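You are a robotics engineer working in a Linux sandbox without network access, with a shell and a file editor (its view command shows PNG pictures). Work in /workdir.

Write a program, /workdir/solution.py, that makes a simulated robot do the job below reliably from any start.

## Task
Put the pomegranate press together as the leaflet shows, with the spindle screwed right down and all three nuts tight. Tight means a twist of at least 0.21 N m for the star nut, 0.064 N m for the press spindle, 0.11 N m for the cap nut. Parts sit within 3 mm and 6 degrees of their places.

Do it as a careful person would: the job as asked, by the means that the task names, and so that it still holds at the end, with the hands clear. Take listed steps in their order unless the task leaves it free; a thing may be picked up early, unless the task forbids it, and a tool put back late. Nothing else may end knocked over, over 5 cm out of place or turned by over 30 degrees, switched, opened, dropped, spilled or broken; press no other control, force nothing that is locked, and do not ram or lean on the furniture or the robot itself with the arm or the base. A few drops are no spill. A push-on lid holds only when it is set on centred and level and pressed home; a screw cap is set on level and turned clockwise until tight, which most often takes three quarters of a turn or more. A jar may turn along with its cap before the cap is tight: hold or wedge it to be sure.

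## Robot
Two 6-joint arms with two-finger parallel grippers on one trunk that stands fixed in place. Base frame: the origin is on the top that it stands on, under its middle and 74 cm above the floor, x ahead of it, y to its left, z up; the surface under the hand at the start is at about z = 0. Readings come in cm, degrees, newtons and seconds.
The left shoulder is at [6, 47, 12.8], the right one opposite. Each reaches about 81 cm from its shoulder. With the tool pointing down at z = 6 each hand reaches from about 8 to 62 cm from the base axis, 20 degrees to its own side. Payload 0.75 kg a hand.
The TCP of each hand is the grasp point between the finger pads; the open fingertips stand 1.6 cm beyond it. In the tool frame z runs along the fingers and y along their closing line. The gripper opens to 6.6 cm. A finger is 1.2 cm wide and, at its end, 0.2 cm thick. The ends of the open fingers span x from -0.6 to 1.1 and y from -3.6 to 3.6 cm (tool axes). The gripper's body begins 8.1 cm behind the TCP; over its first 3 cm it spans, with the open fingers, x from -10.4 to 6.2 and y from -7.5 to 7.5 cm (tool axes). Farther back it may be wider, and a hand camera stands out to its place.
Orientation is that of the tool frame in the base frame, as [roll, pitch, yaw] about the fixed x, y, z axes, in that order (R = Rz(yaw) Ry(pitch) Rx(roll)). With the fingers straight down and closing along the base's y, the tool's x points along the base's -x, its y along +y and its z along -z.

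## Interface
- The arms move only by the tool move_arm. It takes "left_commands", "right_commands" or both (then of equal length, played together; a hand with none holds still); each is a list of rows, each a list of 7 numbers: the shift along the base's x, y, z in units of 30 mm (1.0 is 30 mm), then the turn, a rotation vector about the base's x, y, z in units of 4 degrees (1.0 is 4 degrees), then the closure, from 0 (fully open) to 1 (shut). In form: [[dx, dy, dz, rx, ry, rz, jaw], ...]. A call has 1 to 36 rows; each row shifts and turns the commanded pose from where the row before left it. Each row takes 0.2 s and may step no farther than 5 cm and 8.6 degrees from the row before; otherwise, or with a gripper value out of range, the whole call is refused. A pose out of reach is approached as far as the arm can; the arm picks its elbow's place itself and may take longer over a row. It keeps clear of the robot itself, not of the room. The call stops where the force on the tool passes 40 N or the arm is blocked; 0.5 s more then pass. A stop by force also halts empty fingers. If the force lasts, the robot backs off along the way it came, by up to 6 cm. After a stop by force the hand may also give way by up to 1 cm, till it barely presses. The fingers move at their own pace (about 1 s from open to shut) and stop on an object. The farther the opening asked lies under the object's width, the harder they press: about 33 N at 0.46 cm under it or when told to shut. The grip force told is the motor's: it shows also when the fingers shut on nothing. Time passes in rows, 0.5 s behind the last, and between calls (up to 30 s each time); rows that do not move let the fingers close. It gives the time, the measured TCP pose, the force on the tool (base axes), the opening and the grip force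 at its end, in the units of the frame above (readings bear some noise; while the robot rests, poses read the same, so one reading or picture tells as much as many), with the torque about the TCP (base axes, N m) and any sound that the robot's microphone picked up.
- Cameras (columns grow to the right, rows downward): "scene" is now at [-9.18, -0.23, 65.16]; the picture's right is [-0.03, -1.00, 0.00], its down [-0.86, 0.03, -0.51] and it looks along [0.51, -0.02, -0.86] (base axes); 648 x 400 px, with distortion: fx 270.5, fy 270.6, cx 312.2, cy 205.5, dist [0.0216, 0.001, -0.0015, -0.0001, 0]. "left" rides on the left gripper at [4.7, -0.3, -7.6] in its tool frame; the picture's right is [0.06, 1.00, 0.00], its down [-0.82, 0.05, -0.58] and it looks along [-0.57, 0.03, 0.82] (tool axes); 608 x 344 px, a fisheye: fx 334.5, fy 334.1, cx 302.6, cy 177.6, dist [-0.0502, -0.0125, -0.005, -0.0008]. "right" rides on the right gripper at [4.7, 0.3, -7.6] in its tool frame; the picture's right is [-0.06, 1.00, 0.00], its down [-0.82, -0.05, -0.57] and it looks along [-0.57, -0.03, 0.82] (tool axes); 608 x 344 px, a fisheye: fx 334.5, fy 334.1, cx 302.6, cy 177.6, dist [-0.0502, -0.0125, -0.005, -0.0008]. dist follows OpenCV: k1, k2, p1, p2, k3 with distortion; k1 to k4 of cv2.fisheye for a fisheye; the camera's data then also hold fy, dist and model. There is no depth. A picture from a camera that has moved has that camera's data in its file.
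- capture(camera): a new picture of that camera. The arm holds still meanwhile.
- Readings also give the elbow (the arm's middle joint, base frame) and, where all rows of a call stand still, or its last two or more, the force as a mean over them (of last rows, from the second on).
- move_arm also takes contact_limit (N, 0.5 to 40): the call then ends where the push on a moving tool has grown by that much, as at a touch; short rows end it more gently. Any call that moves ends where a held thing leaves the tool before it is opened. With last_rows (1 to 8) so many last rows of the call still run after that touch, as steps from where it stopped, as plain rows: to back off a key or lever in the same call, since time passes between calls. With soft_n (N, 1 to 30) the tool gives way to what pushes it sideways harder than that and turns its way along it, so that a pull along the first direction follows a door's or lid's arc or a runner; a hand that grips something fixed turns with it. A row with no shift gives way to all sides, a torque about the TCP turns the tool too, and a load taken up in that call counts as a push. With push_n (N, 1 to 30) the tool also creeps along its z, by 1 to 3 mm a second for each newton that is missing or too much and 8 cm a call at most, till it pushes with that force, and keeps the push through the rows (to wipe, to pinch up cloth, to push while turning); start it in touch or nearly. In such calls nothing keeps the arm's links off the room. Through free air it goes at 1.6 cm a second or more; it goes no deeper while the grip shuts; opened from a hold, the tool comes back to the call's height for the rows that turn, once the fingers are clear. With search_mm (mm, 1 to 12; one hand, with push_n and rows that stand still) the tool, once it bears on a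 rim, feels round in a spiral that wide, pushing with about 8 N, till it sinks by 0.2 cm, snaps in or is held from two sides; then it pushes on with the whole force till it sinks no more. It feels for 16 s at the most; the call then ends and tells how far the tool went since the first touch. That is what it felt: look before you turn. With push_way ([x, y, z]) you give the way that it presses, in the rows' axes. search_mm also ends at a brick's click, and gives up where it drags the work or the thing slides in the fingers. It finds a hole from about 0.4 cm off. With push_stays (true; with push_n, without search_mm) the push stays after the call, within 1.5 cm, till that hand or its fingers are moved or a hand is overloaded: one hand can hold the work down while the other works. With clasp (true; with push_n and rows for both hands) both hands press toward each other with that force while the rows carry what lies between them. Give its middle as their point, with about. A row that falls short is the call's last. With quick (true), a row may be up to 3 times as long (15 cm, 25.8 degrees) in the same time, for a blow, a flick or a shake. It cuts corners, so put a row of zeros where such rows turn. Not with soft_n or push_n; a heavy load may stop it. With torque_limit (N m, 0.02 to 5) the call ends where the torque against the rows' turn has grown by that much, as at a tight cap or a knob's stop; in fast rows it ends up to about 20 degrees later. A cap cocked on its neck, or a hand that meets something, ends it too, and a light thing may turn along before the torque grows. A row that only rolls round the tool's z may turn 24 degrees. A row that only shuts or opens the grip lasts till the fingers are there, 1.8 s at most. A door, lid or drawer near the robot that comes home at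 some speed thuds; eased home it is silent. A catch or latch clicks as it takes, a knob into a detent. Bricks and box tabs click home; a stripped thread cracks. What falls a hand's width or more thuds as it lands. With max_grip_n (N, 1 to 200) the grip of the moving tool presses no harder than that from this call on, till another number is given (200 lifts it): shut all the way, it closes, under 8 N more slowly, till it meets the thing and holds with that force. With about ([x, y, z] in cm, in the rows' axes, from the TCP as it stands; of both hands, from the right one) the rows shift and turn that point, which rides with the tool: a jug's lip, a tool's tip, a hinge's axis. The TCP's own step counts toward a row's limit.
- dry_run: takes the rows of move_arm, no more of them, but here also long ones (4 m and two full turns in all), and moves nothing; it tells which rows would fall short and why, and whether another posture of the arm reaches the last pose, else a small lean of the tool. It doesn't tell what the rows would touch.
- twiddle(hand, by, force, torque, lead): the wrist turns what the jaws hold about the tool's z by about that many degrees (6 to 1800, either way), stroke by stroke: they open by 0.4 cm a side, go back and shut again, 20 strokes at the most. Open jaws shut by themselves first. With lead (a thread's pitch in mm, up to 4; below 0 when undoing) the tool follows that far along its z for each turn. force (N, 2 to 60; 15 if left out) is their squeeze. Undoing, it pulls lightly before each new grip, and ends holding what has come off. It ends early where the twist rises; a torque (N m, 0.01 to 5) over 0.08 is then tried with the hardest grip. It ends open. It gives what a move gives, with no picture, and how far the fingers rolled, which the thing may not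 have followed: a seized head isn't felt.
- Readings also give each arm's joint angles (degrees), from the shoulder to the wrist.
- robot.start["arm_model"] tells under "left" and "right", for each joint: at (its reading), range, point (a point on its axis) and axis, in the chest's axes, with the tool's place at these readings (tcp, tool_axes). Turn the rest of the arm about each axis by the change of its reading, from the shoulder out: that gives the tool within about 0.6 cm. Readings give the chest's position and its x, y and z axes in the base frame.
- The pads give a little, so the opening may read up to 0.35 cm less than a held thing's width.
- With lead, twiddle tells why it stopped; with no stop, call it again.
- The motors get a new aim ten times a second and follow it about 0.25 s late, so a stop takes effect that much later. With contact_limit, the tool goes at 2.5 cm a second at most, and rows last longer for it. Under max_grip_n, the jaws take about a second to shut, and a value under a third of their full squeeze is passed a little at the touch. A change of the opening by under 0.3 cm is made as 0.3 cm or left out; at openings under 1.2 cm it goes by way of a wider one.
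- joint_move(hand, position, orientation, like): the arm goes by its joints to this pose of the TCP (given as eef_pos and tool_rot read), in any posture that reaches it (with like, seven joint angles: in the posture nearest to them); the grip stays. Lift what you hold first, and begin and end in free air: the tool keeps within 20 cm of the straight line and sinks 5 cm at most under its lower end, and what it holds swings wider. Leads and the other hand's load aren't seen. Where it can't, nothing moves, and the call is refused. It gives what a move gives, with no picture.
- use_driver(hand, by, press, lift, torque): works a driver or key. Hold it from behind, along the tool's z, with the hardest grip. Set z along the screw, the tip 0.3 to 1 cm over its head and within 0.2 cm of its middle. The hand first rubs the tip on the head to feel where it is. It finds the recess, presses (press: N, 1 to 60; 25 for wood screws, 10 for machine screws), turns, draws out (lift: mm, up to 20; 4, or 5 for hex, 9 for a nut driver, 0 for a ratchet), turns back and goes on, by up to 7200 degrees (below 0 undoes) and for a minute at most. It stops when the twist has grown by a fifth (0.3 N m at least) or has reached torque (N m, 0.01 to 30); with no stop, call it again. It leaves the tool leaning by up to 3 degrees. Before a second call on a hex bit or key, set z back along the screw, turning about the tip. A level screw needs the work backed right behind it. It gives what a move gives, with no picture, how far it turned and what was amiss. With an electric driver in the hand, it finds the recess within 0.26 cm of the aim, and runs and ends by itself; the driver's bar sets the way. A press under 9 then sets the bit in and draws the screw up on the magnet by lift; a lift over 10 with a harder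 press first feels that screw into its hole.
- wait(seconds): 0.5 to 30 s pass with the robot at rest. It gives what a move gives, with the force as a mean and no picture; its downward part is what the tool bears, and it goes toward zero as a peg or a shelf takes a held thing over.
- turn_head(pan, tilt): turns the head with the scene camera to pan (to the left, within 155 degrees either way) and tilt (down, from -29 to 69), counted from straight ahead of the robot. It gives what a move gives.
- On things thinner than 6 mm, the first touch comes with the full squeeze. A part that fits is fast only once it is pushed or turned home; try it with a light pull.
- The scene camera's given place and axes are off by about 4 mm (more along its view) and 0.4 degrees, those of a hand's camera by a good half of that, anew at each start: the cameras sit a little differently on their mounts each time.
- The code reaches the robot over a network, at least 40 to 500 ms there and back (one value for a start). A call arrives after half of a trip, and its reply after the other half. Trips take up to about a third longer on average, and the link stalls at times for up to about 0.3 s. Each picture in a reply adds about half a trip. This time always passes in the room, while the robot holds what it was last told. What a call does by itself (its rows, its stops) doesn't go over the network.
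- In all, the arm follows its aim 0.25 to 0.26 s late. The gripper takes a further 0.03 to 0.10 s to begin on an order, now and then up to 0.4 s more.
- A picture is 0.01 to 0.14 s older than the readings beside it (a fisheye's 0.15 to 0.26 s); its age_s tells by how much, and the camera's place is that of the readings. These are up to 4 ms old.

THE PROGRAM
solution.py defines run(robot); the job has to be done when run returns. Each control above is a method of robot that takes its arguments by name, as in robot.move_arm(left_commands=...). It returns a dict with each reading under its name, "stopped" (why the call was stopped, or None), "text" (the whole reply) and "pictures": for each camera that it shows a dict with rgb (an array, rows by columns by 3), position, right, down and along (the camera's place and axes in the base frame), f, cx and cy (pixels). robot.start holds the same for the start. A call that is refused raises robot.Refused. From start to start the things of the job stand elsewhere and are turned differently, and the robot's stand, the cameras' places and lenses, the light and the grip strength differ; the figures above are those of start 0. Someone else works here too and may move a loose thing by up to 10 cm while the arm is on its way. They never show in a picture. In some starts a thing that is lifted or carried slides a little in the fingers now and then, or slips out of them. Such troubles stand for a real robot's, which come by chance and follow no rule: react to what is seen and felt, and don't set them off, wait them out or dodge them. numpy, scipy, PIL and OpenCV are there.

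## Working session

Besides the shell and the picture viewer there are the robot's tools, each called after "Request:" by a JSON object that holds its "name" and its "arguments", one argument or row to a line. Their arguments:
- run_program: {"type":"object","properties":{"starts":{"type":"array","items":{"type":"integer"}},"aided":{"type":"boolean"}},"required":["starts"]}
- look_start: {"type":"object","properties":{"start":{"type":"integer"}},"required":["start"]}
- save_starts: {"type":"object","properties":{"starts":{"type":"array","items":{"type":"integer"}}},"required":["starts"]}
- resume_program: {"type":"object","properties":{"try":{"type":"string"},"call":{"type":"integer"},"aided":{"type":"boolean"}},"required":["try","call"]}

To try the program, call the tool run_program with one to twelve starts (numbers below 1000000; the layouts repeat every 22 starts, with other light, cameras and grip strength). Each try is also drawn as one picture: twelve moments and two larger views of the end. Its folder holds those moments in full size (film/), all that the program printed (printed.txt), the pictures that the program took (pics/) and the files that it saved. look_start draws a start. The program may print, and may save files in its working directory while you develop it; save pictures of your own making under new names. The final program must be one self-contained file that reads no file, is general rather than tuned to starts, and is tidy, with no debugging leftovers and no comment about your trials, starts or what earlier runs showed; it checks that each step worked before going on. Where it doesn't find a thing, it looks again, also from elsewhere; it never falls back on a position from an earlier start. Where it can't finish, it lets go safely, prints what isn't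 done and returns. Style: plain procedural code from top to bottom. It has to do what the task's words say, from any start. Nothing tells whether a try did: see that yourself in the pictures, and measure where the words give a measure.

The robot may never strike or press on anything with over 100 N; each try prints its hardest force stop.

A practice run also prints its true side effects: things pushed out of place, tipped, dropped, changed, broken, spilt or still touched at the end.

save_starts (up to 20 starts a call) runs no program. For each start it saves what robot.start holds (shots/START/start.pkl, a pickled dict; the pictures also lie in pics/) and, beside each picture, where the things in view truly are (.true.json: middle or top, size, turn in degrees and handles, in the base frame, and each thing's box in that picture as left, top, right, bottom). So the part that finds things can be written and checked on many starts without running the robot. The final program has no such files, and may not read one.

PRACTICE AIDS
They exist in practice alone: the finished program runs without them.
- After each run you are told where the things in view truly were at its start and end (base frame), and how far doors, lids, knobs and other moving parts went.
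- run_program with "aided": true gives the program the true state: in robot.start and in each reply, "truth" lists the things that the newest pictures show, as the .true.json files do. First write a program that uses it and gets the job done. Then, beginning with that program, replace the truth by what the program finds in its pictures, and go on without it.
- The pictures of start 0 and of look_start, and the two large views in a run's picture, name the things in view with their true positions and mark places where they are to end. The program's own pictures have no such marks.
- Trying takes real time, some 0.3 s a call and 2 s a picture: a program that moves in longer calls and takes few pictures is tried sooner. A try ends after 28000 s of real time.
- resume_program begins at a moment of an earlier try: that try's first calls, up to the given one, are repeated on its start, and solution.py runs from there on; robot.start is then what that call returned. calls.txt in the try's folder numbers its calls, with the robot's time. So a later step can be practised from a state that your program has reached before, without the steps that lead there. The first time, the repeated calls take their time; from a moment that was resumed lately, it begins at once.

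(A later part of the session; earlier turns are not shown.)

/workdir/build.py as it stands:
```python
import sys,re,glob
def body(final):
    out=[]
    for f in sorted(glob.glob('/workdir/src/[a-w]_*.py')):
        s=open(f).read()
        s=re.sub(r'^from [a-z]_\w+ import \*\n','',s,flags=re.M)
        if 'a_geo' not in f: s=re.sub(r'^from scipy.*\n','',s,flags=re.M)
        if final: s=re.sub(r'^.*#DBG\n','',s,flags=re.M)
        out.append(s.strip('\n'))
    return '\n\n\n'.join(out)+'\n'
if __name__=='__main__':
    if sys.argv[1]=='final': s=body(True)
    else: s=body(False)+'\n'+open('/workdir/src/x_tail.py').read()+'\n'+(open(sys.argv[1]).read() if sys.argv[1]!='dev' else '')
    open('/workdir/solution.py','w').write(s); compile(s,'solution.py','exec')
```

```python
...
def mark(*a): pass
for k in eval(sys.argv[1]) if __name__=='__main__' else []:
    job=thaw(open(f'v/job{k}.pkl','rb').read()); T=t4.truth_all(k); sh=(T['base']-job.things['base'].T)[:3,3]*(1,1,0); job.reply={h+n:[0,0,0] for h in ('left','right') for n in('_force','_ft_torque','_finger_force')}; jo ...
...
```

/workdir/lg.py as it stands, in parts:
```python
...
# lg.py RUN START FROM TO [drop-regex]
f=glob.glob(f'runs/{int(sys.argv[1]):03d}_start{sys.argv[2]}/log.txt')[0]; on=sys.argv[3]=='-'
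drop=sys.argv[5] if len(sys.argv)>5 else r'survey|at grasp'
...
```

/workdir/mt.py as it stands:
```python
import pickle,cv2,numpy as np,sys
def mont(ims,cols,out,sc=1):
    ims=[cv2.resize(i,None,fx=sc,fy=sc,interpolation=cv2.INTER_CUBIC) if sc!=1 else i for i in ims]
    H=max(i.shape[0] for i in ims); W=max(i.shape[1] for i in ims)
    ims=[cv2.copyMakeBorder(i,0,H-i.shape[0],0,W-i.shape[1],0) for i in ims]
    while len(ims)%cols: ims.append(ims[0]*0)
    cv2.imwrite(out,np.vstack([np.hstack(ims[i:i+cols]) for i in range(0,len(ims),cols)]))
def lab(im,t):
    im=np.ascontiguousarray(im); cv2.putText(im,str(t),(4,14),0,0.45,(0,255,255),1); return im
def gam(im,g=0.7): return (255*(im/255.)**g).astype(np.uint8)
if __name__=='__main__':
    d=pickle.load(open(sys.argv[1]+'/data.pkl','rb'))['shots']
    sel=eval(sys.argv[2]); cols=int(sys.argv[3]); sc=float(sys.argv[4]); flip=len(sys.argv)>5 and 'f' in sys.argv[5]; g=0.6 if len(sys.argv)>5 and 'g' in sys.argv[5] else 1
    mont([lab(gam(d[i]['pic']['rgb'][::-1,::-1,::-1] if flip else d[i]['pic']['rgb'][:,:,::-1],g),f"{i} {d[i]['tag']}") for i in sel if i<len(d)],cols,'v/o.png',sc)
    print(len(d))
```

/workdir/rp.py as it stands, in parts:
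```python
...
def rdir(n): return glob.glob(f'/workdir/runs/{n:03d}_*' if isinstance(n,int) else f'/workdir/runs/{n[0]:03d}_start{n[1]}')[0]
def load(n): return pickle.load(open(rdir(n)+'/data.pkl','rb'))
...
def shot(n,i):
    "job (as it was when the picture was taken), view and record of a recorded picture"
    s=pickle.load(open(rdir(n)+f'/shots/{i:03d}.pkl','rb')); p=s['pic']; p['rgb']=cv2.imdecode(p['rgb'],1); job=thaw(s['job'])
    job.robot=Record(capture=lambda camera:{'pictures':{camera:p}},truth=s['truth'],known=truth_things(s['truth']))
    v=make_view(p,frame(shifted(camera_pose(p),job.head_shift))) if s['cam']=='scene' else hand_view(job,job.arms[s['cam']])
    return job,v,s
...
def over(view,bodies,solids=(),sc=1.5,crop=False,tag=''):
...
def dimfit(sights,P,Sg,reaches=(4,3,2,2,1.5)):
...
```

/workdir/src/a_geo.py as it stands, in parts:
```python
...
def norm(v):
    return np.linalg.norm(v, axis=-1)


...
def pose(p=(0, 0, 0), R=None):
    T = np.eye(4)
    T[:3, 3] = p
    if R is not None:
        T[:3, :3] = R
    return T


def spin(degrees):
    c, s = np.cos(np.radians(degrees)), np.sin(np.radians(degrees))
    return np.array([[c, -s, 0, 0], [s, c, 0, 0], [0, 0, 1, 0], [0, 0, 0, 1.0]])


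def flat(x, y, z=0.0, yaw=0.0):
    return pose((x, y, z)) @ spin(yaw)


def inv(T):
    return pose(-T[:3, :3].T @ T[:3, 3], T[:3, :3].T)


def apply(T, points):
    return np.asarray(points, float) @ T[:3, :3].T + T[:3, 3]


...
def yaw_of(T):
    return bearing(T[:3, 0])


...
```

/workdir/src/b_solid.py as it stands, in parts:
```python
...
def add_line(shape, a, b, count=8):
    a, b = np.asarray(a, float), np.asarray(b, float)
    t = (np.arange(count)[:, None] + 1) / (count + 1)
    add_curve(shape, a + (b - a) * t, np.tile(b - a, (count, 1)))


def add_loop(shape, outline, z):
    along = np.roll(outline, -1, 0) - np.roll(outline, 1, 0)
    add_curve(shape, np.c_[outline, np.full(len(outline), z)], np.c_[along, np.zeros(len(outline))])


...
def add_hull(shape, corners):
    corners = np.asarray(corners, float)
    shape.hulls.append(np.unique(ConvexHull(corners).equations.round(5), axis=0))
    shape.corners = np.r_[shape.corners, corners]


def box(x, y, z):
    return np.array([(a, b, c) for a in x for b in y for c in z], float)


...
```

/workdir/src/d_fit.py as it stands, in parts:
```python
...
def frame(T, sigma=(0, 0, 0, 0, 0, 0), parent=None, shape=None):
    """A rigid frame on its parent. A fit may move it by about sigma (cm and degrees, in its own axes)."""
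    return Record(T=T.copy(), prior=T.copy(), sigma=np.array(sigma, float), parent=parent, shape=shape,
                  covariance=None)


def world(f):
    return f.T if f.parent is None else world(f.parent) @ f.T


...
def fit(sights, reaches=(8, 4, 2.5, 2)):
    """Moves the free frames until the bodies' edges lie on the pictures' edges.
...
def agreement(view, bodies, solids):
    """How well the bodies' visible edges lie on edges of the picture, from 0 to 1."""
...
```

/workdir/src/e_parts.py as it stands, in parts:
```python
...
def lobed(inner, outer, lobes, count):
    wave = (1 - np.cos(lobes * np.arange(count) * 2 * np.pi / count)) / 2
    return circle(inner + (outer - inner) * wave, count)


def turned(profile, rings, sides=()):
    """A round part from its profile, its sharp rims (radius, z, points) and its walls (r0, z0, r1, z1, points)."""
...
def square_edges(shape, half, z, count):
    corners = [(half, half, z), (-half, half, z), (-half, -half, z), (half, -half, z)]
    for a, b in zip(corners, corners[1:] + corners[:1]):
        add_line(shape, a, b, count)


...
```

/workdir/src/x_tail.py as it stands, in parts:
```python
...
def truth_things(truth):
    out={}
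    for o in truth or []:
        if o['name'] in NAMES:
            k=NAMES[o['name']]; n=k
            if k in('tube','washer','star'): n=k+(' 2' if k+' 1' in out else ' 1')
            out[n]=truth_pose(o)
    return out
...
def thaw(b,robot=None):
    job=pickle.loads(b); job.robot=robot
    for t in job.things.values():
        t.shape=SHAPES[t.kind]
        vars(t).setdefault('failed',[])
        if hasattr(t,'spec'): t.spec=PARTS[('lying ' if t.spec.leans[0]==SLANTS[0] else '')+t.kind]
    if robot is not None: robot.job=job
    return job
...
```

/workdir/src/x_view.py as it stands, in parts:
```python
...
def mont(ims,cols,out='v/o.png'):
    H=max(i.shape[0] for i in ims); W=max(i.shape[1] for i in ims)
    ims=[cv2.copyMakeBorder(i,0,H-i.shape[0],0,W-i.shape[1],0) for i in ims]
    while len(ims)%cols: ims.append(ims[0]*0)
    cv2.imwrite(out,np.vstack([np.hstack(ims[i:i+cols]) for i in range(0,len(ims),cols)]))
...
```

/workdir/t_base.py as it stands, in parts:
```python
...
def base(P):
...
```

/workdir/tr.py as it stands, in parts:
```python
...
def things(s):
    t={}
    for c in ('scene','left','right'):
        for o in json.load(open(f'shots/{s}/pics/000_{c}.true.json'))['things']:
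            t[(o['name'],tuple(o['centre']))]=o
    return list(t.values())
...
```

View /workdir/v/o.png

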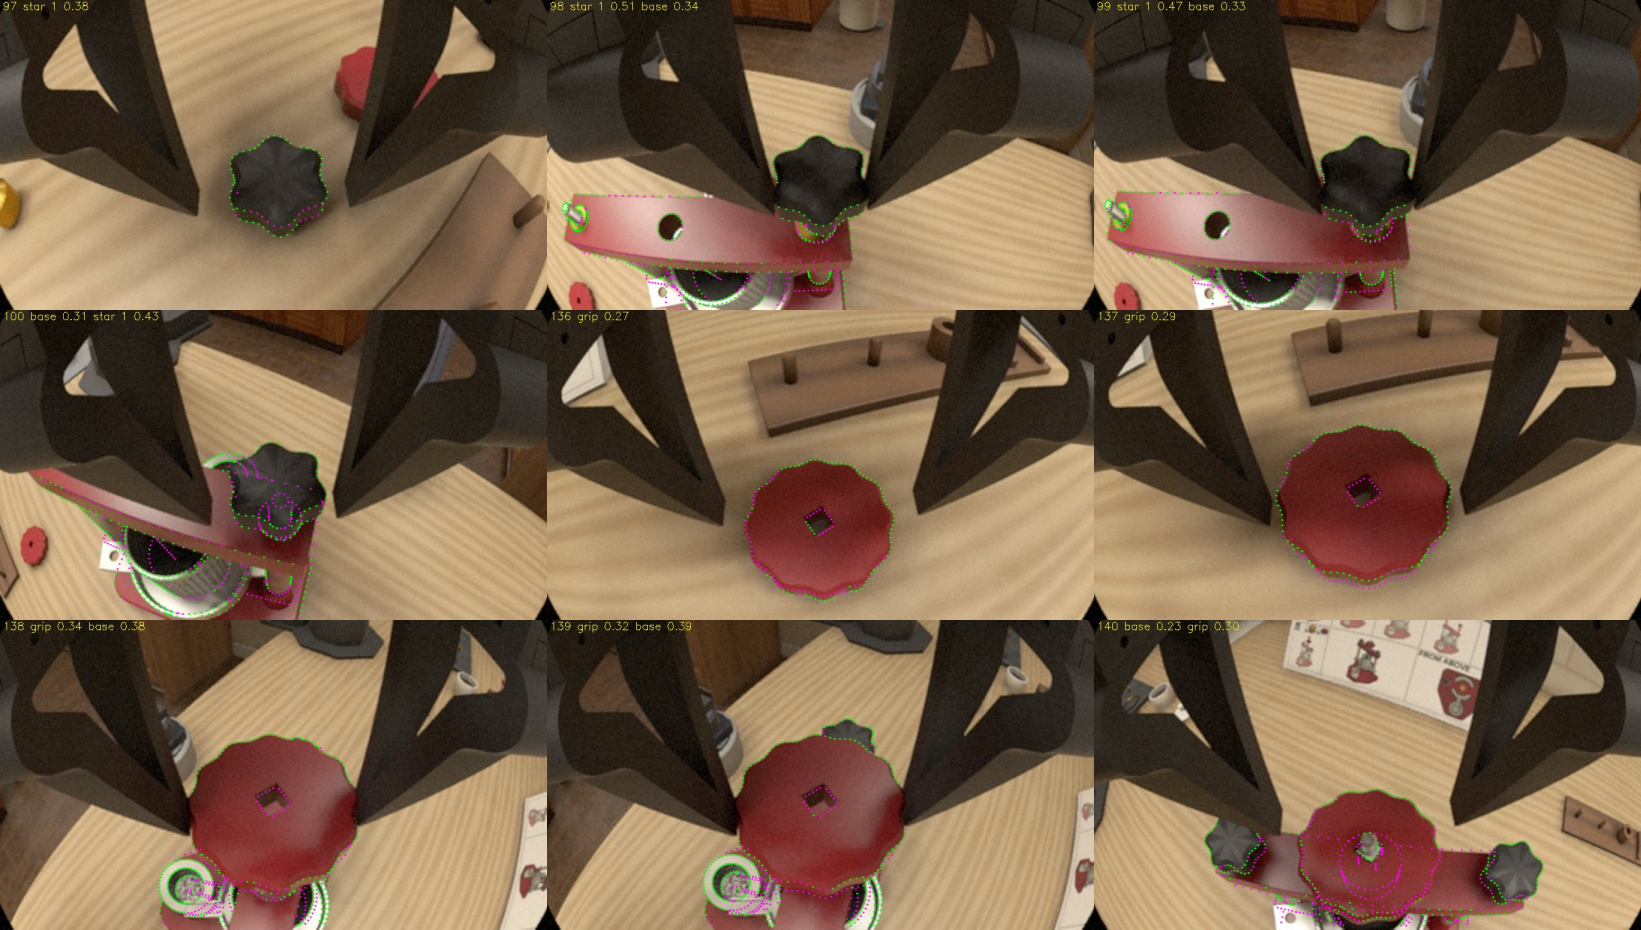

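```bash
cd /workdir && cat > z1.py <<'E'
from rp import *
def crop(n,i,c,half=75,sc=4):
    s=pickle.load(open(rdir(n)+f'/shots/{i:03d}.pkl','rb')); im=cv2.imdecode(s['pic']['rgb'],1)[::-1,::-1,::-1]
    im=im[max(0,c[1]-half):c[1]+half,c[0]-half:c[0]+half]
    im=cv2.resize((255*(im/255.)**.6).astype(np.uint8),None,fx=sc,fy=sc,interpolation=cv2.INTER_CUBIC); cv2.putText(im,str(i),(4,16),0,.6,(0,255,255),1); return im
if __name__=='__main__':
    n=(21,76)
    mont([crop(n,101,(305,200),100,2.6),crop(n,137,(300,215),110,2.36),crop(n,127,(305,185),110,2.36),crop(n,133,(305,185),110,2.36),crop(n,140,(305,240),100,2.6),crop(n,149,(305,220),100,2.6)],3,'v/o.png')
E
python z1.py
```

```text
(no output)
```

View /workdir/v/o.png

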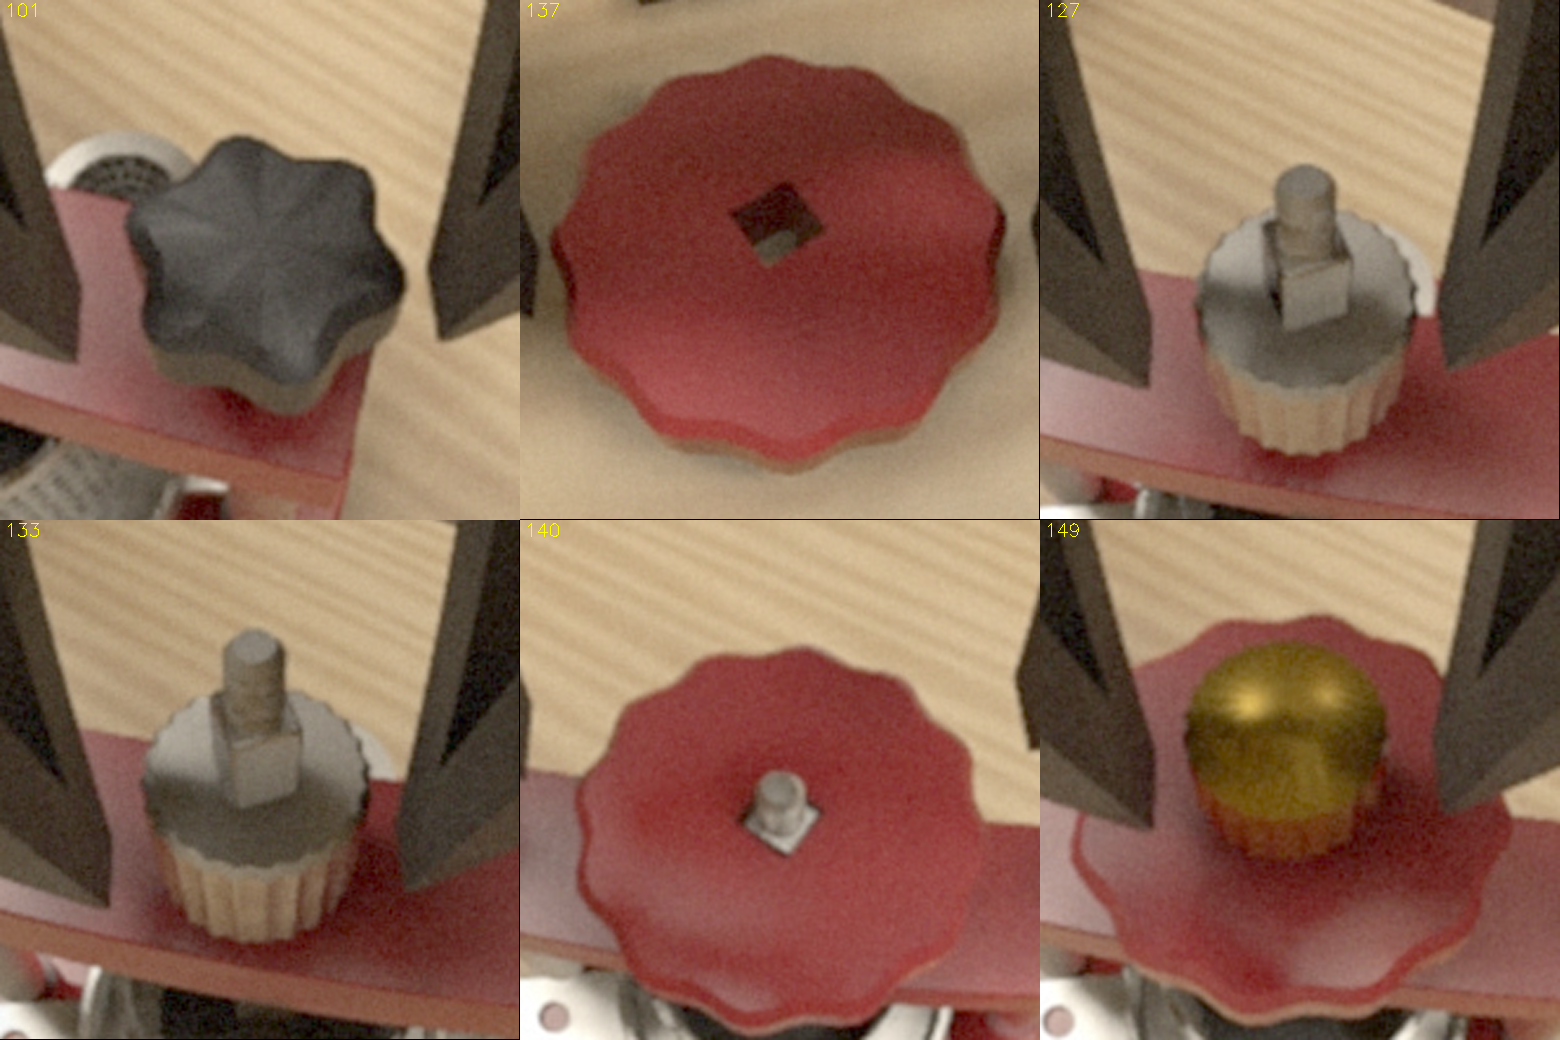

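```bash
cd /workdir && cat > z2.py <<'E'
from rp import *
def m_star(P):
    s = turned([(0.89, 0), (0.89, P['z0']), (P['ri']-.03, P['z0']), (P['ri']-.03, P['z1']), (1.0, 1.72), (0, 1.8)], [])
    for z in (P['z0'], P['z1']): add_loop(s, lobed(P['ri'], P['ro'], 6, 48), z)
    for angle in (30, 90, 150): add_hull(s, apply(spin(angle), box((-P['ro']+.08, P['ro']-.08), (-0.2, 0.2), (P['z0'], P['z1']-.02))))
    return s
def scallop(ri,ro,p,n=96):
    a=np.arange(n)*2*np.pi/n+np.pi/n; w=np.abs(np.sin(6*a))**p; r=ro+(ri-ro)*w
    return np.c_[np.cos(a),np.sin(a)]*r[:,None]
def m_grip(P):
    s = turned([(P['gi']-.1, 0), (P['gi']-.02, P['g0']), (P['gi']-.02, P['g1']), (P['gi']-.15,1.2), (0, 1.2)], [])
    for z in (P['g0'], P['g1']): add_loop(s, scallop(P['gi'],P['go'],P['gp']), z)
    square_edges(s, P['gs'], 1.2, 5)
    return s
def m_spindle(P):
    s = turned([(0, 0), (0.33, 0), (0.56, 0.7), (0.56, P['s1']), (P['sr'], P['s1']), (P['sr'], P['s2']), (P['st'], P['s2']), (P['st'], 8.1), (0, 8.2)],
                   [(P['sr'], P['s1'], 32), (P['sr'], P['s2'], 32),(P['su'],8.2,14)],
                   [(0.56, 0.8, 0.56, P['s1'], 10), (P['sr'], P['s1'], P['sr'], P['s2'], 8), (P['st'], P['s3'], P['st'], 8, 5)])
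    q=P['sq']; add_hull(s, box((-q, q), (-q, q), (P['s2'], P['s3'])))
    square_edges(s, q, P['s3'], 3); square_edges(s, q, P['s2'], 3)
    for x, y, _ in box((-q, q), (-q, q), (0,)): add_line(s, (x, y, P['s2']), (x, y, P['s3']), 5)
    return s
def m_cap(P):
    r=P['cr']
    return turned([(r, 0), (r, P['c1']), (P['cr2'], P['c2']), (0, 1.8)], [(r, 0, 32), (r, P['c1'], 32),(P['cr2'],P['c2'],32)], [(r, 0, r, P['c1'], 4)])
MAKE=dict(star=m_star,grip=m_grip,spindle=m_spindle,cap=m_cap)
P=dict(z0=.6,z1=1.46,ri=1.29,ro=1.58,gi=2.68,go=2.85,gp=1.3,g0=.15,g1=1.05,gs=.42,s1=3.8,s2=5.8,s3=7.0,sr=1.3,st=.27,su=.2,sq=.37,cr=1.1,c1=1.16,cr2=.8,c2=1.5)
def collect(runs,kinds,maxn=40):
    out=[]
    for n in runs:
        for f in sorted(glob.glob(rdir(n)+'/shots/*.pkl')):
            i=int(f[-7:-4])
            if i<80: continue
            s=pickle.load(open(f,'rb'))
            if s['cam']!='right': continue
            job=thaw(s['job'])
            if job.arms['right'].load is not None or job.arms['right'].hand.T[2,3]<18: continue
            on=[t for t in job.things.values() if t.parent is job.things['base'] and t.kind in MAKE]
            if not on or on[-1].kind not in kinds or norm((world(on[-1])-job.arms['right'].hand.T)[:2,3])>1: continue
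            out.append((n,i))
    return out[::max(1,len(out)//maxn)]
def setup(n,i):
    job,v,s=shot(n,i); base=job.things['base']; TT=truth_things(s['truth'])
    if 'base' not in TT: return
    on=[t for t in job.things.values() if t.parent is base and t.kind in MAKE]; bodies=[]
    bar=job.things['bar']; top=frame(base.T@pose((0,0,17.5)),(.3,.3,.3,.5,.5,2))
    b=frame(pose((0,0,-17.5))@bar.T,(.04,.04,.01,0,0,.3),top,bar.shape)
    rel=lambda Q:inv(TT['base'])@Q
    for t in on:
        c=[rel(Q) for k,Q in TT.items() if k.split()[0]==t.kind and norm(rel(Q)[:2,3]-t.T[:2,3])<1 and Q[2,3]>10]
        if not c: 
            if t is on[-1] and t.kind!='cap': return
            continue
        f=frame(flat(*t.T[:2,3],c[0][2,3]-17.5,yaw_of(c[0])),(.02,.02,.03,.2,.2,0 if t.kind=='cap' else 2),top); f.make=MAKE[t.kind]; f.shape=f.make(P); f.name=t.kind; bodies.append(f)
    fit([(v,[b]+bodies,[])],(10,6,4,3))
    return v,[b]+bodies,[]
if __name__=='__main__':
    kinds=sys.argv[1].split(','); runs=[(21,int(k)) for k in sys.argv[2].split(',')]
    L=collect(runs,kinds); S=[x for x in (setup(*l) for l in L) if x]
    S=[x for x in S if agreement(x[0],x[1][:1],x[1][1:])>.2]; print(len(L),len(S))
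    Sg=dict(star=dict(z0=.2,z1=.2,ri=.1,ro=.1),grip=dict(gi=.2,go=.2,gp=.5,g0=.2,g1=.2,gs=.1),spindle=dict(s1=.2,s2=.3,s3=.3,sr=.1,st=.05,su=.05,sq=.05),cap=dict(cr=.1,c1=.2,cr2=.2,c2=.2))
    dimfit(S,P,{k:v for kind in kinds for k,v in Sg[kind].items()})
    print([round(agreement(v,b[-1:],b[:-1]),2) for v,b,_ in S]); print('hand z err',np.array([b[0].parent.T[2,3]-17.5 for v,b,_ in S]))
    mont([over(v,b[-1:],b[:-1],3,True) for v,b,_ in S[::max(1,len(S)//6)][:6]],3,'v/o.png')
E
python z2.py star 68,73,75,76,81,83; python z2.py spindle 73,76,83
```

```text
48 46
{'z0': '0.702~0.010', 'z1': '1.590~0.010', 'ri': '1.299~0.002', 'ro': '1.602~0.003'}
[0.44, 0.43, 0.43, 0.41, 0.32, 0.43, 0.41, 0.42, 0.5, 0.52, 0.52, 0.51, 0.5, 0.51, 0.5, 0.5, 0.5, 0.49, 0.51, 0.51, 0.47, 0.5, 0.49, 0.48, 0.43, 0.04, 0.44, 0.46, 0.46, 0.49, 0.41, 0.4, 0.4, 0.41, 0.43, 0.45, 0.45, 0.44, 0.49, 0.5, 0.52, 0.53, 0.47, 0.52, 0.52, 0.51]
hand z err [ 0.06  0.02  0.    0.08  0.07  0.06  0.04  0.02  0.06  0.03 -0.01 -0.01  0.01  0.03 -0.   -0.   -0.11 -0.13 -0.05 -0.11  0.06  0.06  0.08  0.07  0.07  0.    0.09  0.08  0.07  0.08 -0.13 -0.02 -0.   -0.02 -0.01 -0.05 -0.02 -0.04  0.05  0.03  0.07
  0.05  0.09  0.11  0.1   0.1 ]
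27 27
{'s1': '3.842~0.014', 's2': '5.784~0.010', 's3': '7.083~0.011', 'sr': '1.315~0.002', 'st': '0.300~0.001', 'su': '0.224~0.004', 'sq': '0.376~0.001'}
[0.34, 0.3, 0.33, 0.33, 0.32, 0.34, 0.34, 0.34, 0.33, 0.29, 0.28, 0.29, 0.26, 0.27, 0.27, 0.27, 0.25, 0.24, 0.35, 0.38, 0.33, 0.31, 0.34, 0.32, 0.32, 0.33, 0.36]
hand z err [0.18 0.15 0.14 0.2  0.18 0.15 0.18 0.15 0.16 0.23 0.25 0.24 0.21 0.23 0.21 0.23 0.23 0.13 0.21 0.2  0.22 0.21 0.23 0.2  0.22 0.21 0.12]
```

View /workdir/v/o.png

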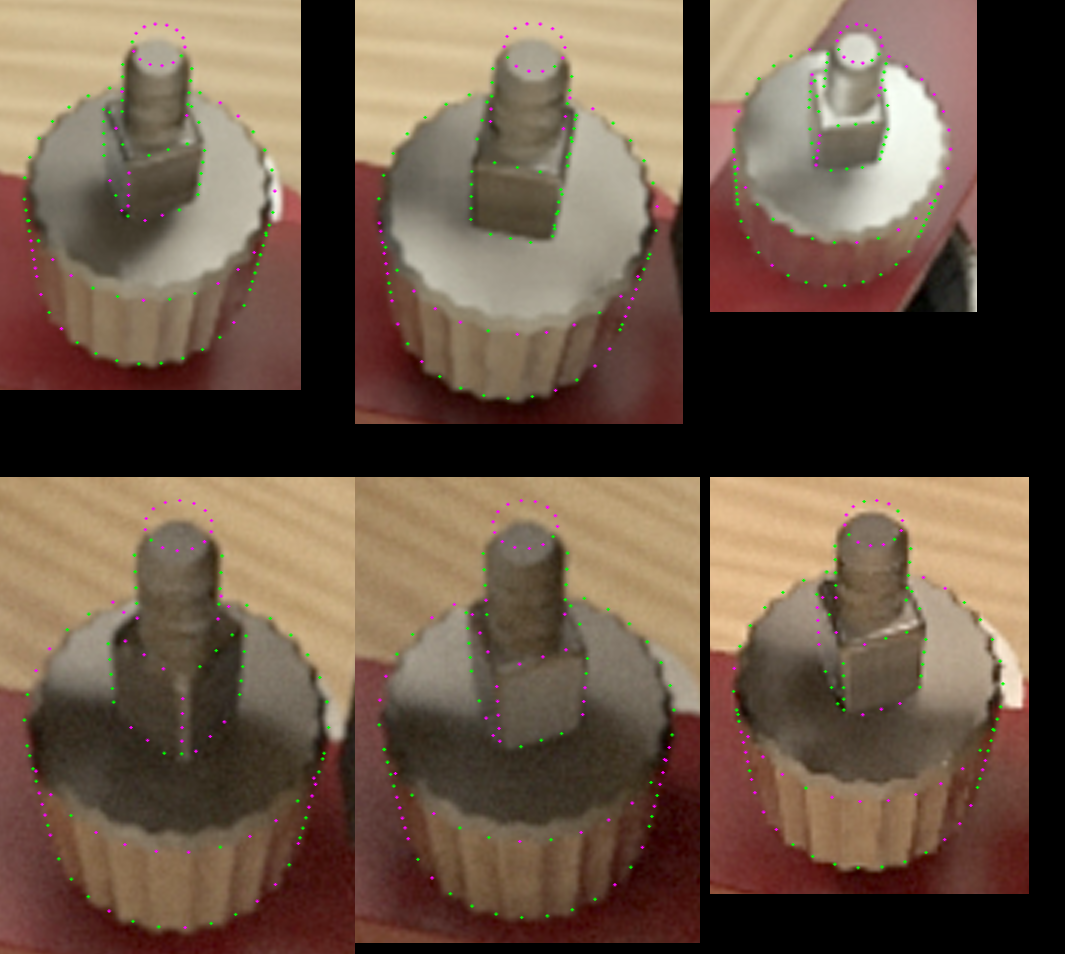

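```bash
cd /workdir && sed -i "s/s1=3.8,s2=5.8,s3=7.0,sr=1.3,st=.27,su=.2,sq=.37/s1=4.0,s2=6.0,s3=7.15,sr=1.3,st=.3,su=.22,sq=.39/; s/z0=.6,z1=1.46,ri=1.29,ro=1.58/z0=.7,z1=1.59,ri=1.3,ro=1.6/" z2.py && python z2.py spindle 73,76,83 && cp v/o.png v/a.png && python z2.py grip,cap 76 && python - <<'E'
import cv2
from mt import mont
mont([cv2.resize(cv2.imread(f),None,fx=.8,fy=.8) for f in ('v/a.png','v/o.png')],2,'v/o.png')
E
```

```text
27 27
{'s1': '3.960~0.013', 's2': '5.916~0.006', 's3': '7.216~0.007', 'sr': '1.317~0.002', 'st': '0.302~0.001', 'su': '0.196~0.002', 'sq': '0.377~0.001'}
[0.39, 0.35, 0.38, 0.37, 0.36, 0.39, 0.38, 0.37, 0.38, 0.32, 0.31, 0.32, 0.3, 0.31, 0.31, 0.32, 0.29, 0.27, 0.38, 0.42, 0.36, 0.34, 0.37, 0.36, 0.35, 0.36, 0.39]
hand z err [ 0.02  0.01 -0.01  0.04  0.03  0.    0.03  0.01  0.01  0.08  0.1   0.1   0.07  0.09  0.05  0.08  0.07  0.05  0.06  0.07  0.09  0.07  0.09  0.06  0.09  0.07  0.08]
9 9
{'gi': '2.716~0.006', 'go': '2.888~0.007', 'gp': '2.015~0.117', 'g0': '0.161~0.030', 'g1': '0.951~0.023', 'gs': '0.386~0.014', 'cr': '1.111~0.004', 'c1': '1.336~0.022', 'cr2': '0.802~0.008', 'c2': '1.440~0.029'}
[0.44, 0.17, 0.17, 0.16, 0.18, 0.17, 0.17, 0.16, 0.25]
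hand z err [0.05 0.1  0.11 0.08 0.1  0.09 0.11 0.07 0.06]
```

View /workdir/v/o.png

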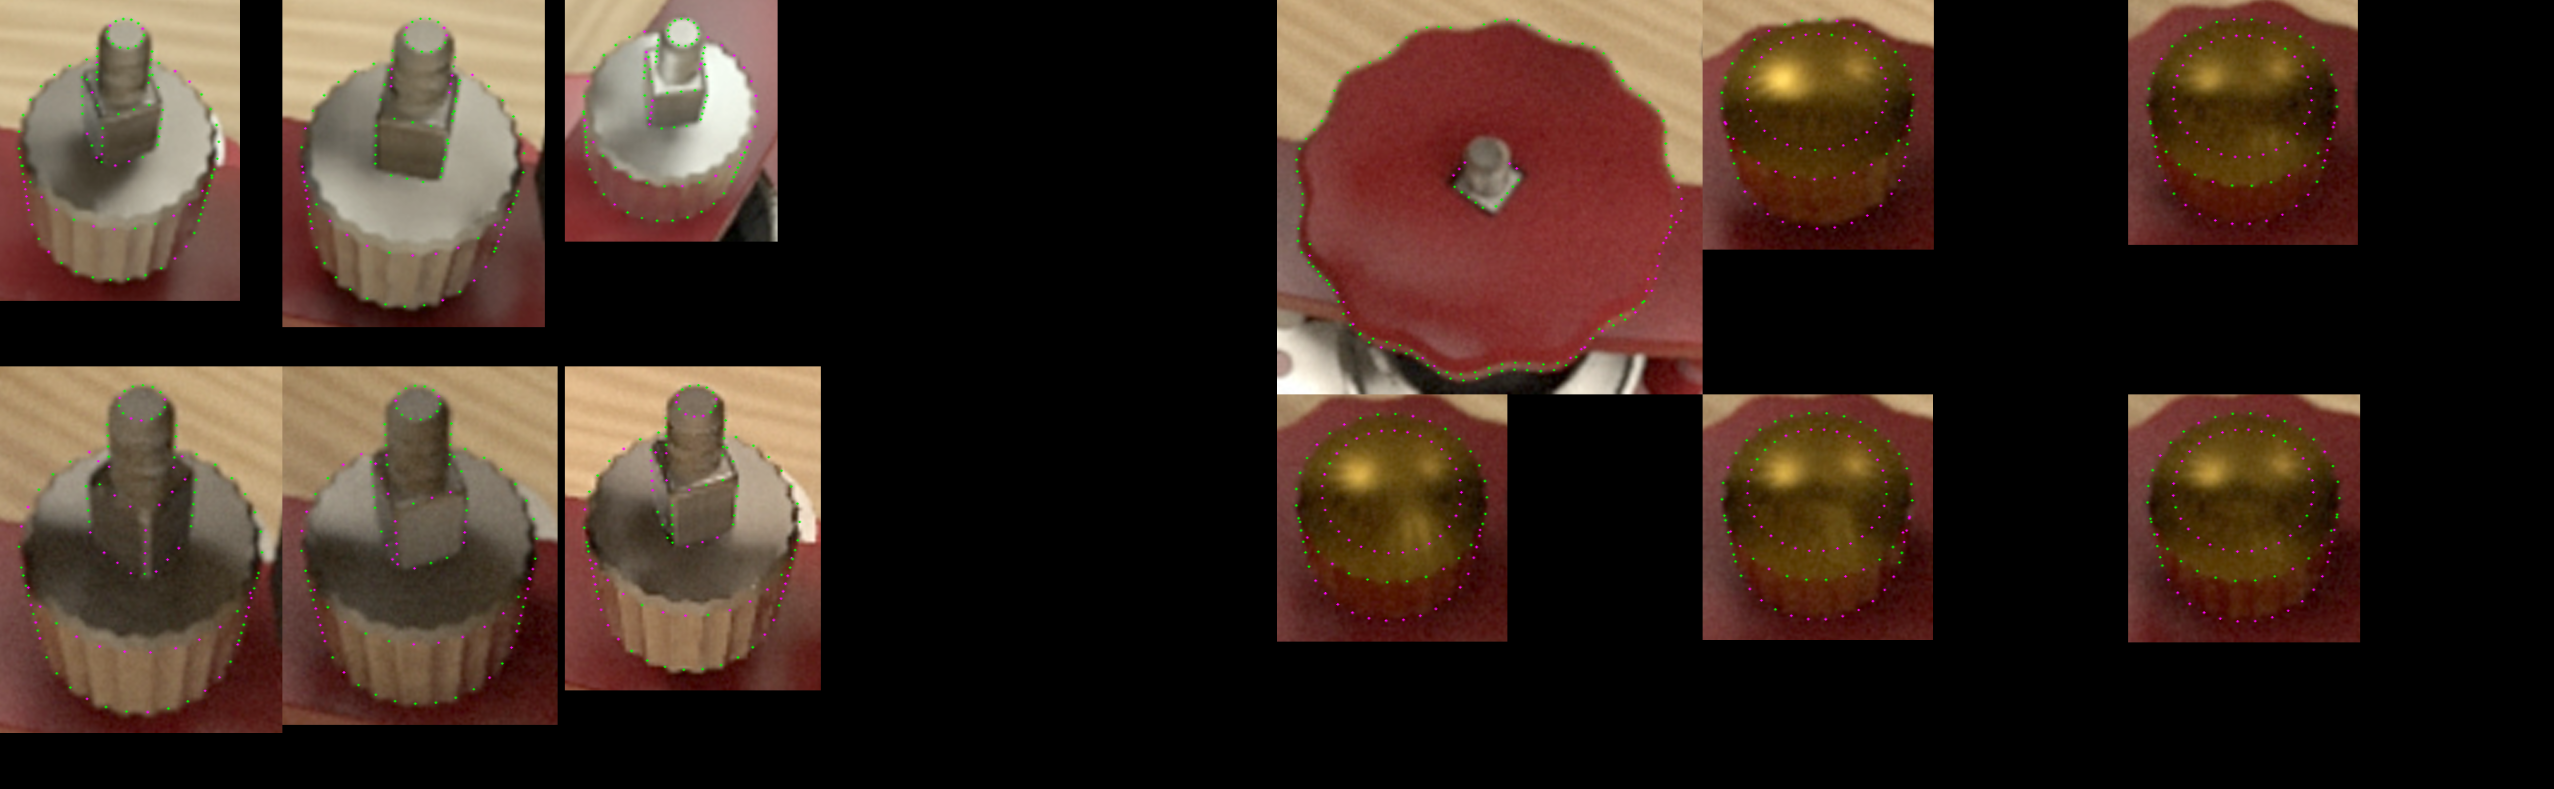

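```bash
cd /workdir && grep -H -E "Trouble|!!" runs/0[12]*/log.txt | sed -E 's/runs\///; s/\/log.txt//; s/\(right hand\)//; s/the commanded pose.*//' | cut -c1-130 | uniq | awk -F: '{k=$1; $1=""; if(k!=p) printf "\n%s:",k; printf "%s |",$0; p=k}' | cut -c1-420; echo; grep -c "== " runs/0[12]*/log.txt | sed -E 's/runs\///; s/\/log.txt//' | tr '\n' ' '
```

```text
020_start10: Trouble  the pan or its place is not seen as it should be. | Trouble  the tube 2 is not where it was seen. | Trouble  the tube 2 can't be taken. |
020_start17: Trouble  the catcher is not where it was seen. | Trouble  the pan does not go into its place. | Trouble  the tube 1 does not go into its place. | Trouble  washer 2 slipped out of the fingers. |   !! 654 move_arm None ['heard  thud'] | Trouble  the washer 2 can't be taken. |
020_start2: Trouble  the fingers did not close on the catcher. |
020_start4:   !! 177 move_arm stopped in row 6   the held thing left the tool;  | Trouble  pan slipped out of the fingers. | Trouble  the pan is not where it was seen. |
021_start66:   !! 676 move_arm None ['heard  thud'] |   !! 693 move_arm stopped in row 5   the force on the tool passed its limit at 40 N (the readings are from after the s |   !! 991 move_arm stopped in row 9   the held thing left the tool;  | Trouble  spindle slipped out of the fingers. | Trouble  the spindle can't be taken. |
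021_start68: Trouble  the pan is not where it was seen. | Trouble  the spindle does not take the thread. | Trouble  the spindle is not where it was seen. |
021_start70: Trouble  the star 2 does not get tight. | Trouble  the star 2 is not where it was seen. | Trouble  the star 2 can't be taken. |
021_start73: Trouble  the spindle or its place is not seen as it should be. | Trouble  the grip can't be taken that way. |
021_start75: Trouble  the spindle can't be taken that way. | Trouble  the spindle can't be taken. |
021_start81: Trouble  the spindle does not take the thread. | Trouble  the spindle is not where it was seen. | Trouble  the spindle can't be taken. |
021_start83: Trouble  the catcher is not where it was seen. | Trouble  the grip does not go into its place. |   !! 882 move_arm None ['heard  thud'] | Trouble  the grip is not where it was seen. |

020_start10:8 020_start17:11 020_start2:2 020_start4:3 021_start66:14 021_start68:15 021_start70:13 021_start73:16 021_start75:14 021_start76:17 021_start81:14 021_start83:15 
```

```bash
cd /workdir && cat ed.py both.sh ghost.py; grep -h "line up" runs/02[01]*/log.txt | awk '{$1="";$2="";print}' | sed 's/\[ */[/' | awk '{gsub(/[\[\]]/,""); if ($6>3||$6<-3||$7>3||$7<-3) print}' | head -30
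```

```text
def edit(f,*pairs):
    s=open(f).read()
    for a,b in pairs:
        assert a in s,a
        s=s.replace(a,b)
    open(f,'w').write(s)
(OMP_NUM_THREADS=1 python $1 'range(0,11)' $2 > v/a.txt 2>&1 & OMP_NUM_THREADS=1 python $1 'range(11,22)' $2 > v/b.txt 2>&1; wait); cat v/a.txt v/b.txt
import sys,time,io,contextlib,traceback
exec(open('rp.py').read())
import t4
def upd(arm): arm.hand.T=hand_pose(arm)
ROWS=[0]
def follow(job,arm,path,free=True,**o): arm.q=np.array(path[-1]); upd(arm); ROWS[0]+=len(path)+8; return True
def set_gap(job,arm,gap,force=200): arm.jaw=1-gap/6.6; arm.gap=gap if gap else PARTS[job.cur.kind].width-.05; ROWS[0]+=10
def relax(job,arm): ROWS[0]+=5
def regain_aim(job,arm): pass
def roll(job,arm,d,rate=23,**o): arm.q[5]+=d; upd(arm); return 'torque_limit' not in o
def hand_view(job,arm): ROWS[0]+=10
def look_past_load(*a): pass
def measure_held(*a): return .5
def measure_holder(*a): return .5
def follow_base(*a): return .5
def measure_loose(*a): ROWS[0]+=10
def measure_seated(job,arm,thing,*a): return .5,np.zeros(3)
def calibrate_mount(*a): pass
def calibrate_arm(job,arm,*a): arm.calibrated=True
def tighten(*a): return True
def look_round(job): [park(job,a) for a in job.arms.values()]
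def truly(*a): return ''
def debug_truth(*a): pass
def mark(*a): pass
for k in eval(sys.argv[1]) if __name__=='__main__' else []:
    job=thaw(open(f'v/job{k}.pkl','rb').read()); T=t4.truth_all(k); sh=(T['base']-job.things['base'].T)[:3,3]*(1,1,0); job.reply={h+n:[0,0,0] for h in ('left','right') for n in('_force','_ft_torque','_finger_force')}; job.reply['stopped']=None
    for n,th in job.things.items():
        if n=='spindle':
            o=[o for o in t4.tr.things(k)+[o for s in t4.data(k)['shots'] for o in s['truth']] if o['name']=='press spindle'][0]
            th.T=flat(*o['centre'][:2],.8) if o['tilt']<20 else flat(*o['centre'][:2],o['centre'][2]-1.3,o['yaw']-90)@pose((.7,0,0))@LYING_SPINDLE
            th.T=shifted(th.T,-sh); th.seen=True
        if not th.seen:
            c=[X for m,X in T.items() if m.split()[0]==th.kind]; o=job.things['star 1'].T
            th.T=shifted(flat(*max(c,key=lambda X:norm((X-o)[:3,3]))[:2,3]),-sh); th.seen=True
    map_clutter(job,t4.views(k)[0])
    job.arms['right'].calibrated=True; out=[]; ROWS[0]=0; t0=time.time()
    for a in job.arms.values(): a.aim_known=True
    for n in STEPS:
        th=job.cur=job.things[n]; f=io.StringIO(); err=''
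        with contextlib.redirect_stdout(f):
            st=frozen(job)
            try: fit_part(job,th)
            except Trouble as e:
                open(f'v/g{k}_{n}.pkl','wb').write(st); open(f'v/g{k}_{n}_end.pkl','wb').write(frozen(job))
                err=f'!!{e} [{traceback.extract_tb(e.__traceback__)[-2].name}]'; th.T=flat(*th.spec.seats[th.number]) if hasattr(th,'spec') and n!='spindle' else flat(0,0,13.7); th.parent=job.things['base']
                for a in job.arms.values(): a.load=None; a.q=motor_angles(a,tool_pose((27,54*np.sign(SHOULDER[a.side][1]),27),0)); upd(a)
        L=f.getvalue().split('\n'); g=[l.split()[1] for l in L if l.startswith('  grasp')]; h=[l.split()[1][0]+l.split()[2] for l in L if l.startswith('  handover')]
        if h or err or min(map(float,g+['9']))<1: out.append(f"{n} {' '.join(g+h)} {err}")
        if 'dragged' in f.getvalue(): out.append('DRAG')
    print(k,round(time.time()-t0),ROWS[0]//5,out,flush=True)
  0.4 0.32 0.48 0.07 1.02 -1.35 -4.05 -2.   -0.36 -0.93 -14.86 3.37 2.52 -0.91
  0.43 0.19 0.53 0.04 1.03 -1.54 -4.82 -2.31  0.01 -0.35 -13.33 1.04 0.23 -0.49
  0.41 0.45 0.47 0.04 0.97 -1.21 -5.75 -1.81  0.11 -1.15 -14.71 0.49 0.3 1.7 
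  0.41 0.33 0.48 0.04 0.95 -1.37 -5.85 -1.87  -0.01 -0.39 -13.42 0.19 0.08 0.12
  0.4 0.39 0.53 0.07 1.01 -1.92 -5.35 -3.49  0.07 0.06 -14.72 4.18 1.69 -1.7 
  0.44 0.33 0.59 0.04 1.02 -2.08 -6.27 -3.81  0.03 -0.27 -13.33 1.38 0.04 -0.53
  0.26 0.5 0.88 0.04 0.89 0.57 4.76 -0.87
  0.28 0.48 0.94 0.03 0.8 1.12 7.93 -1.87
```

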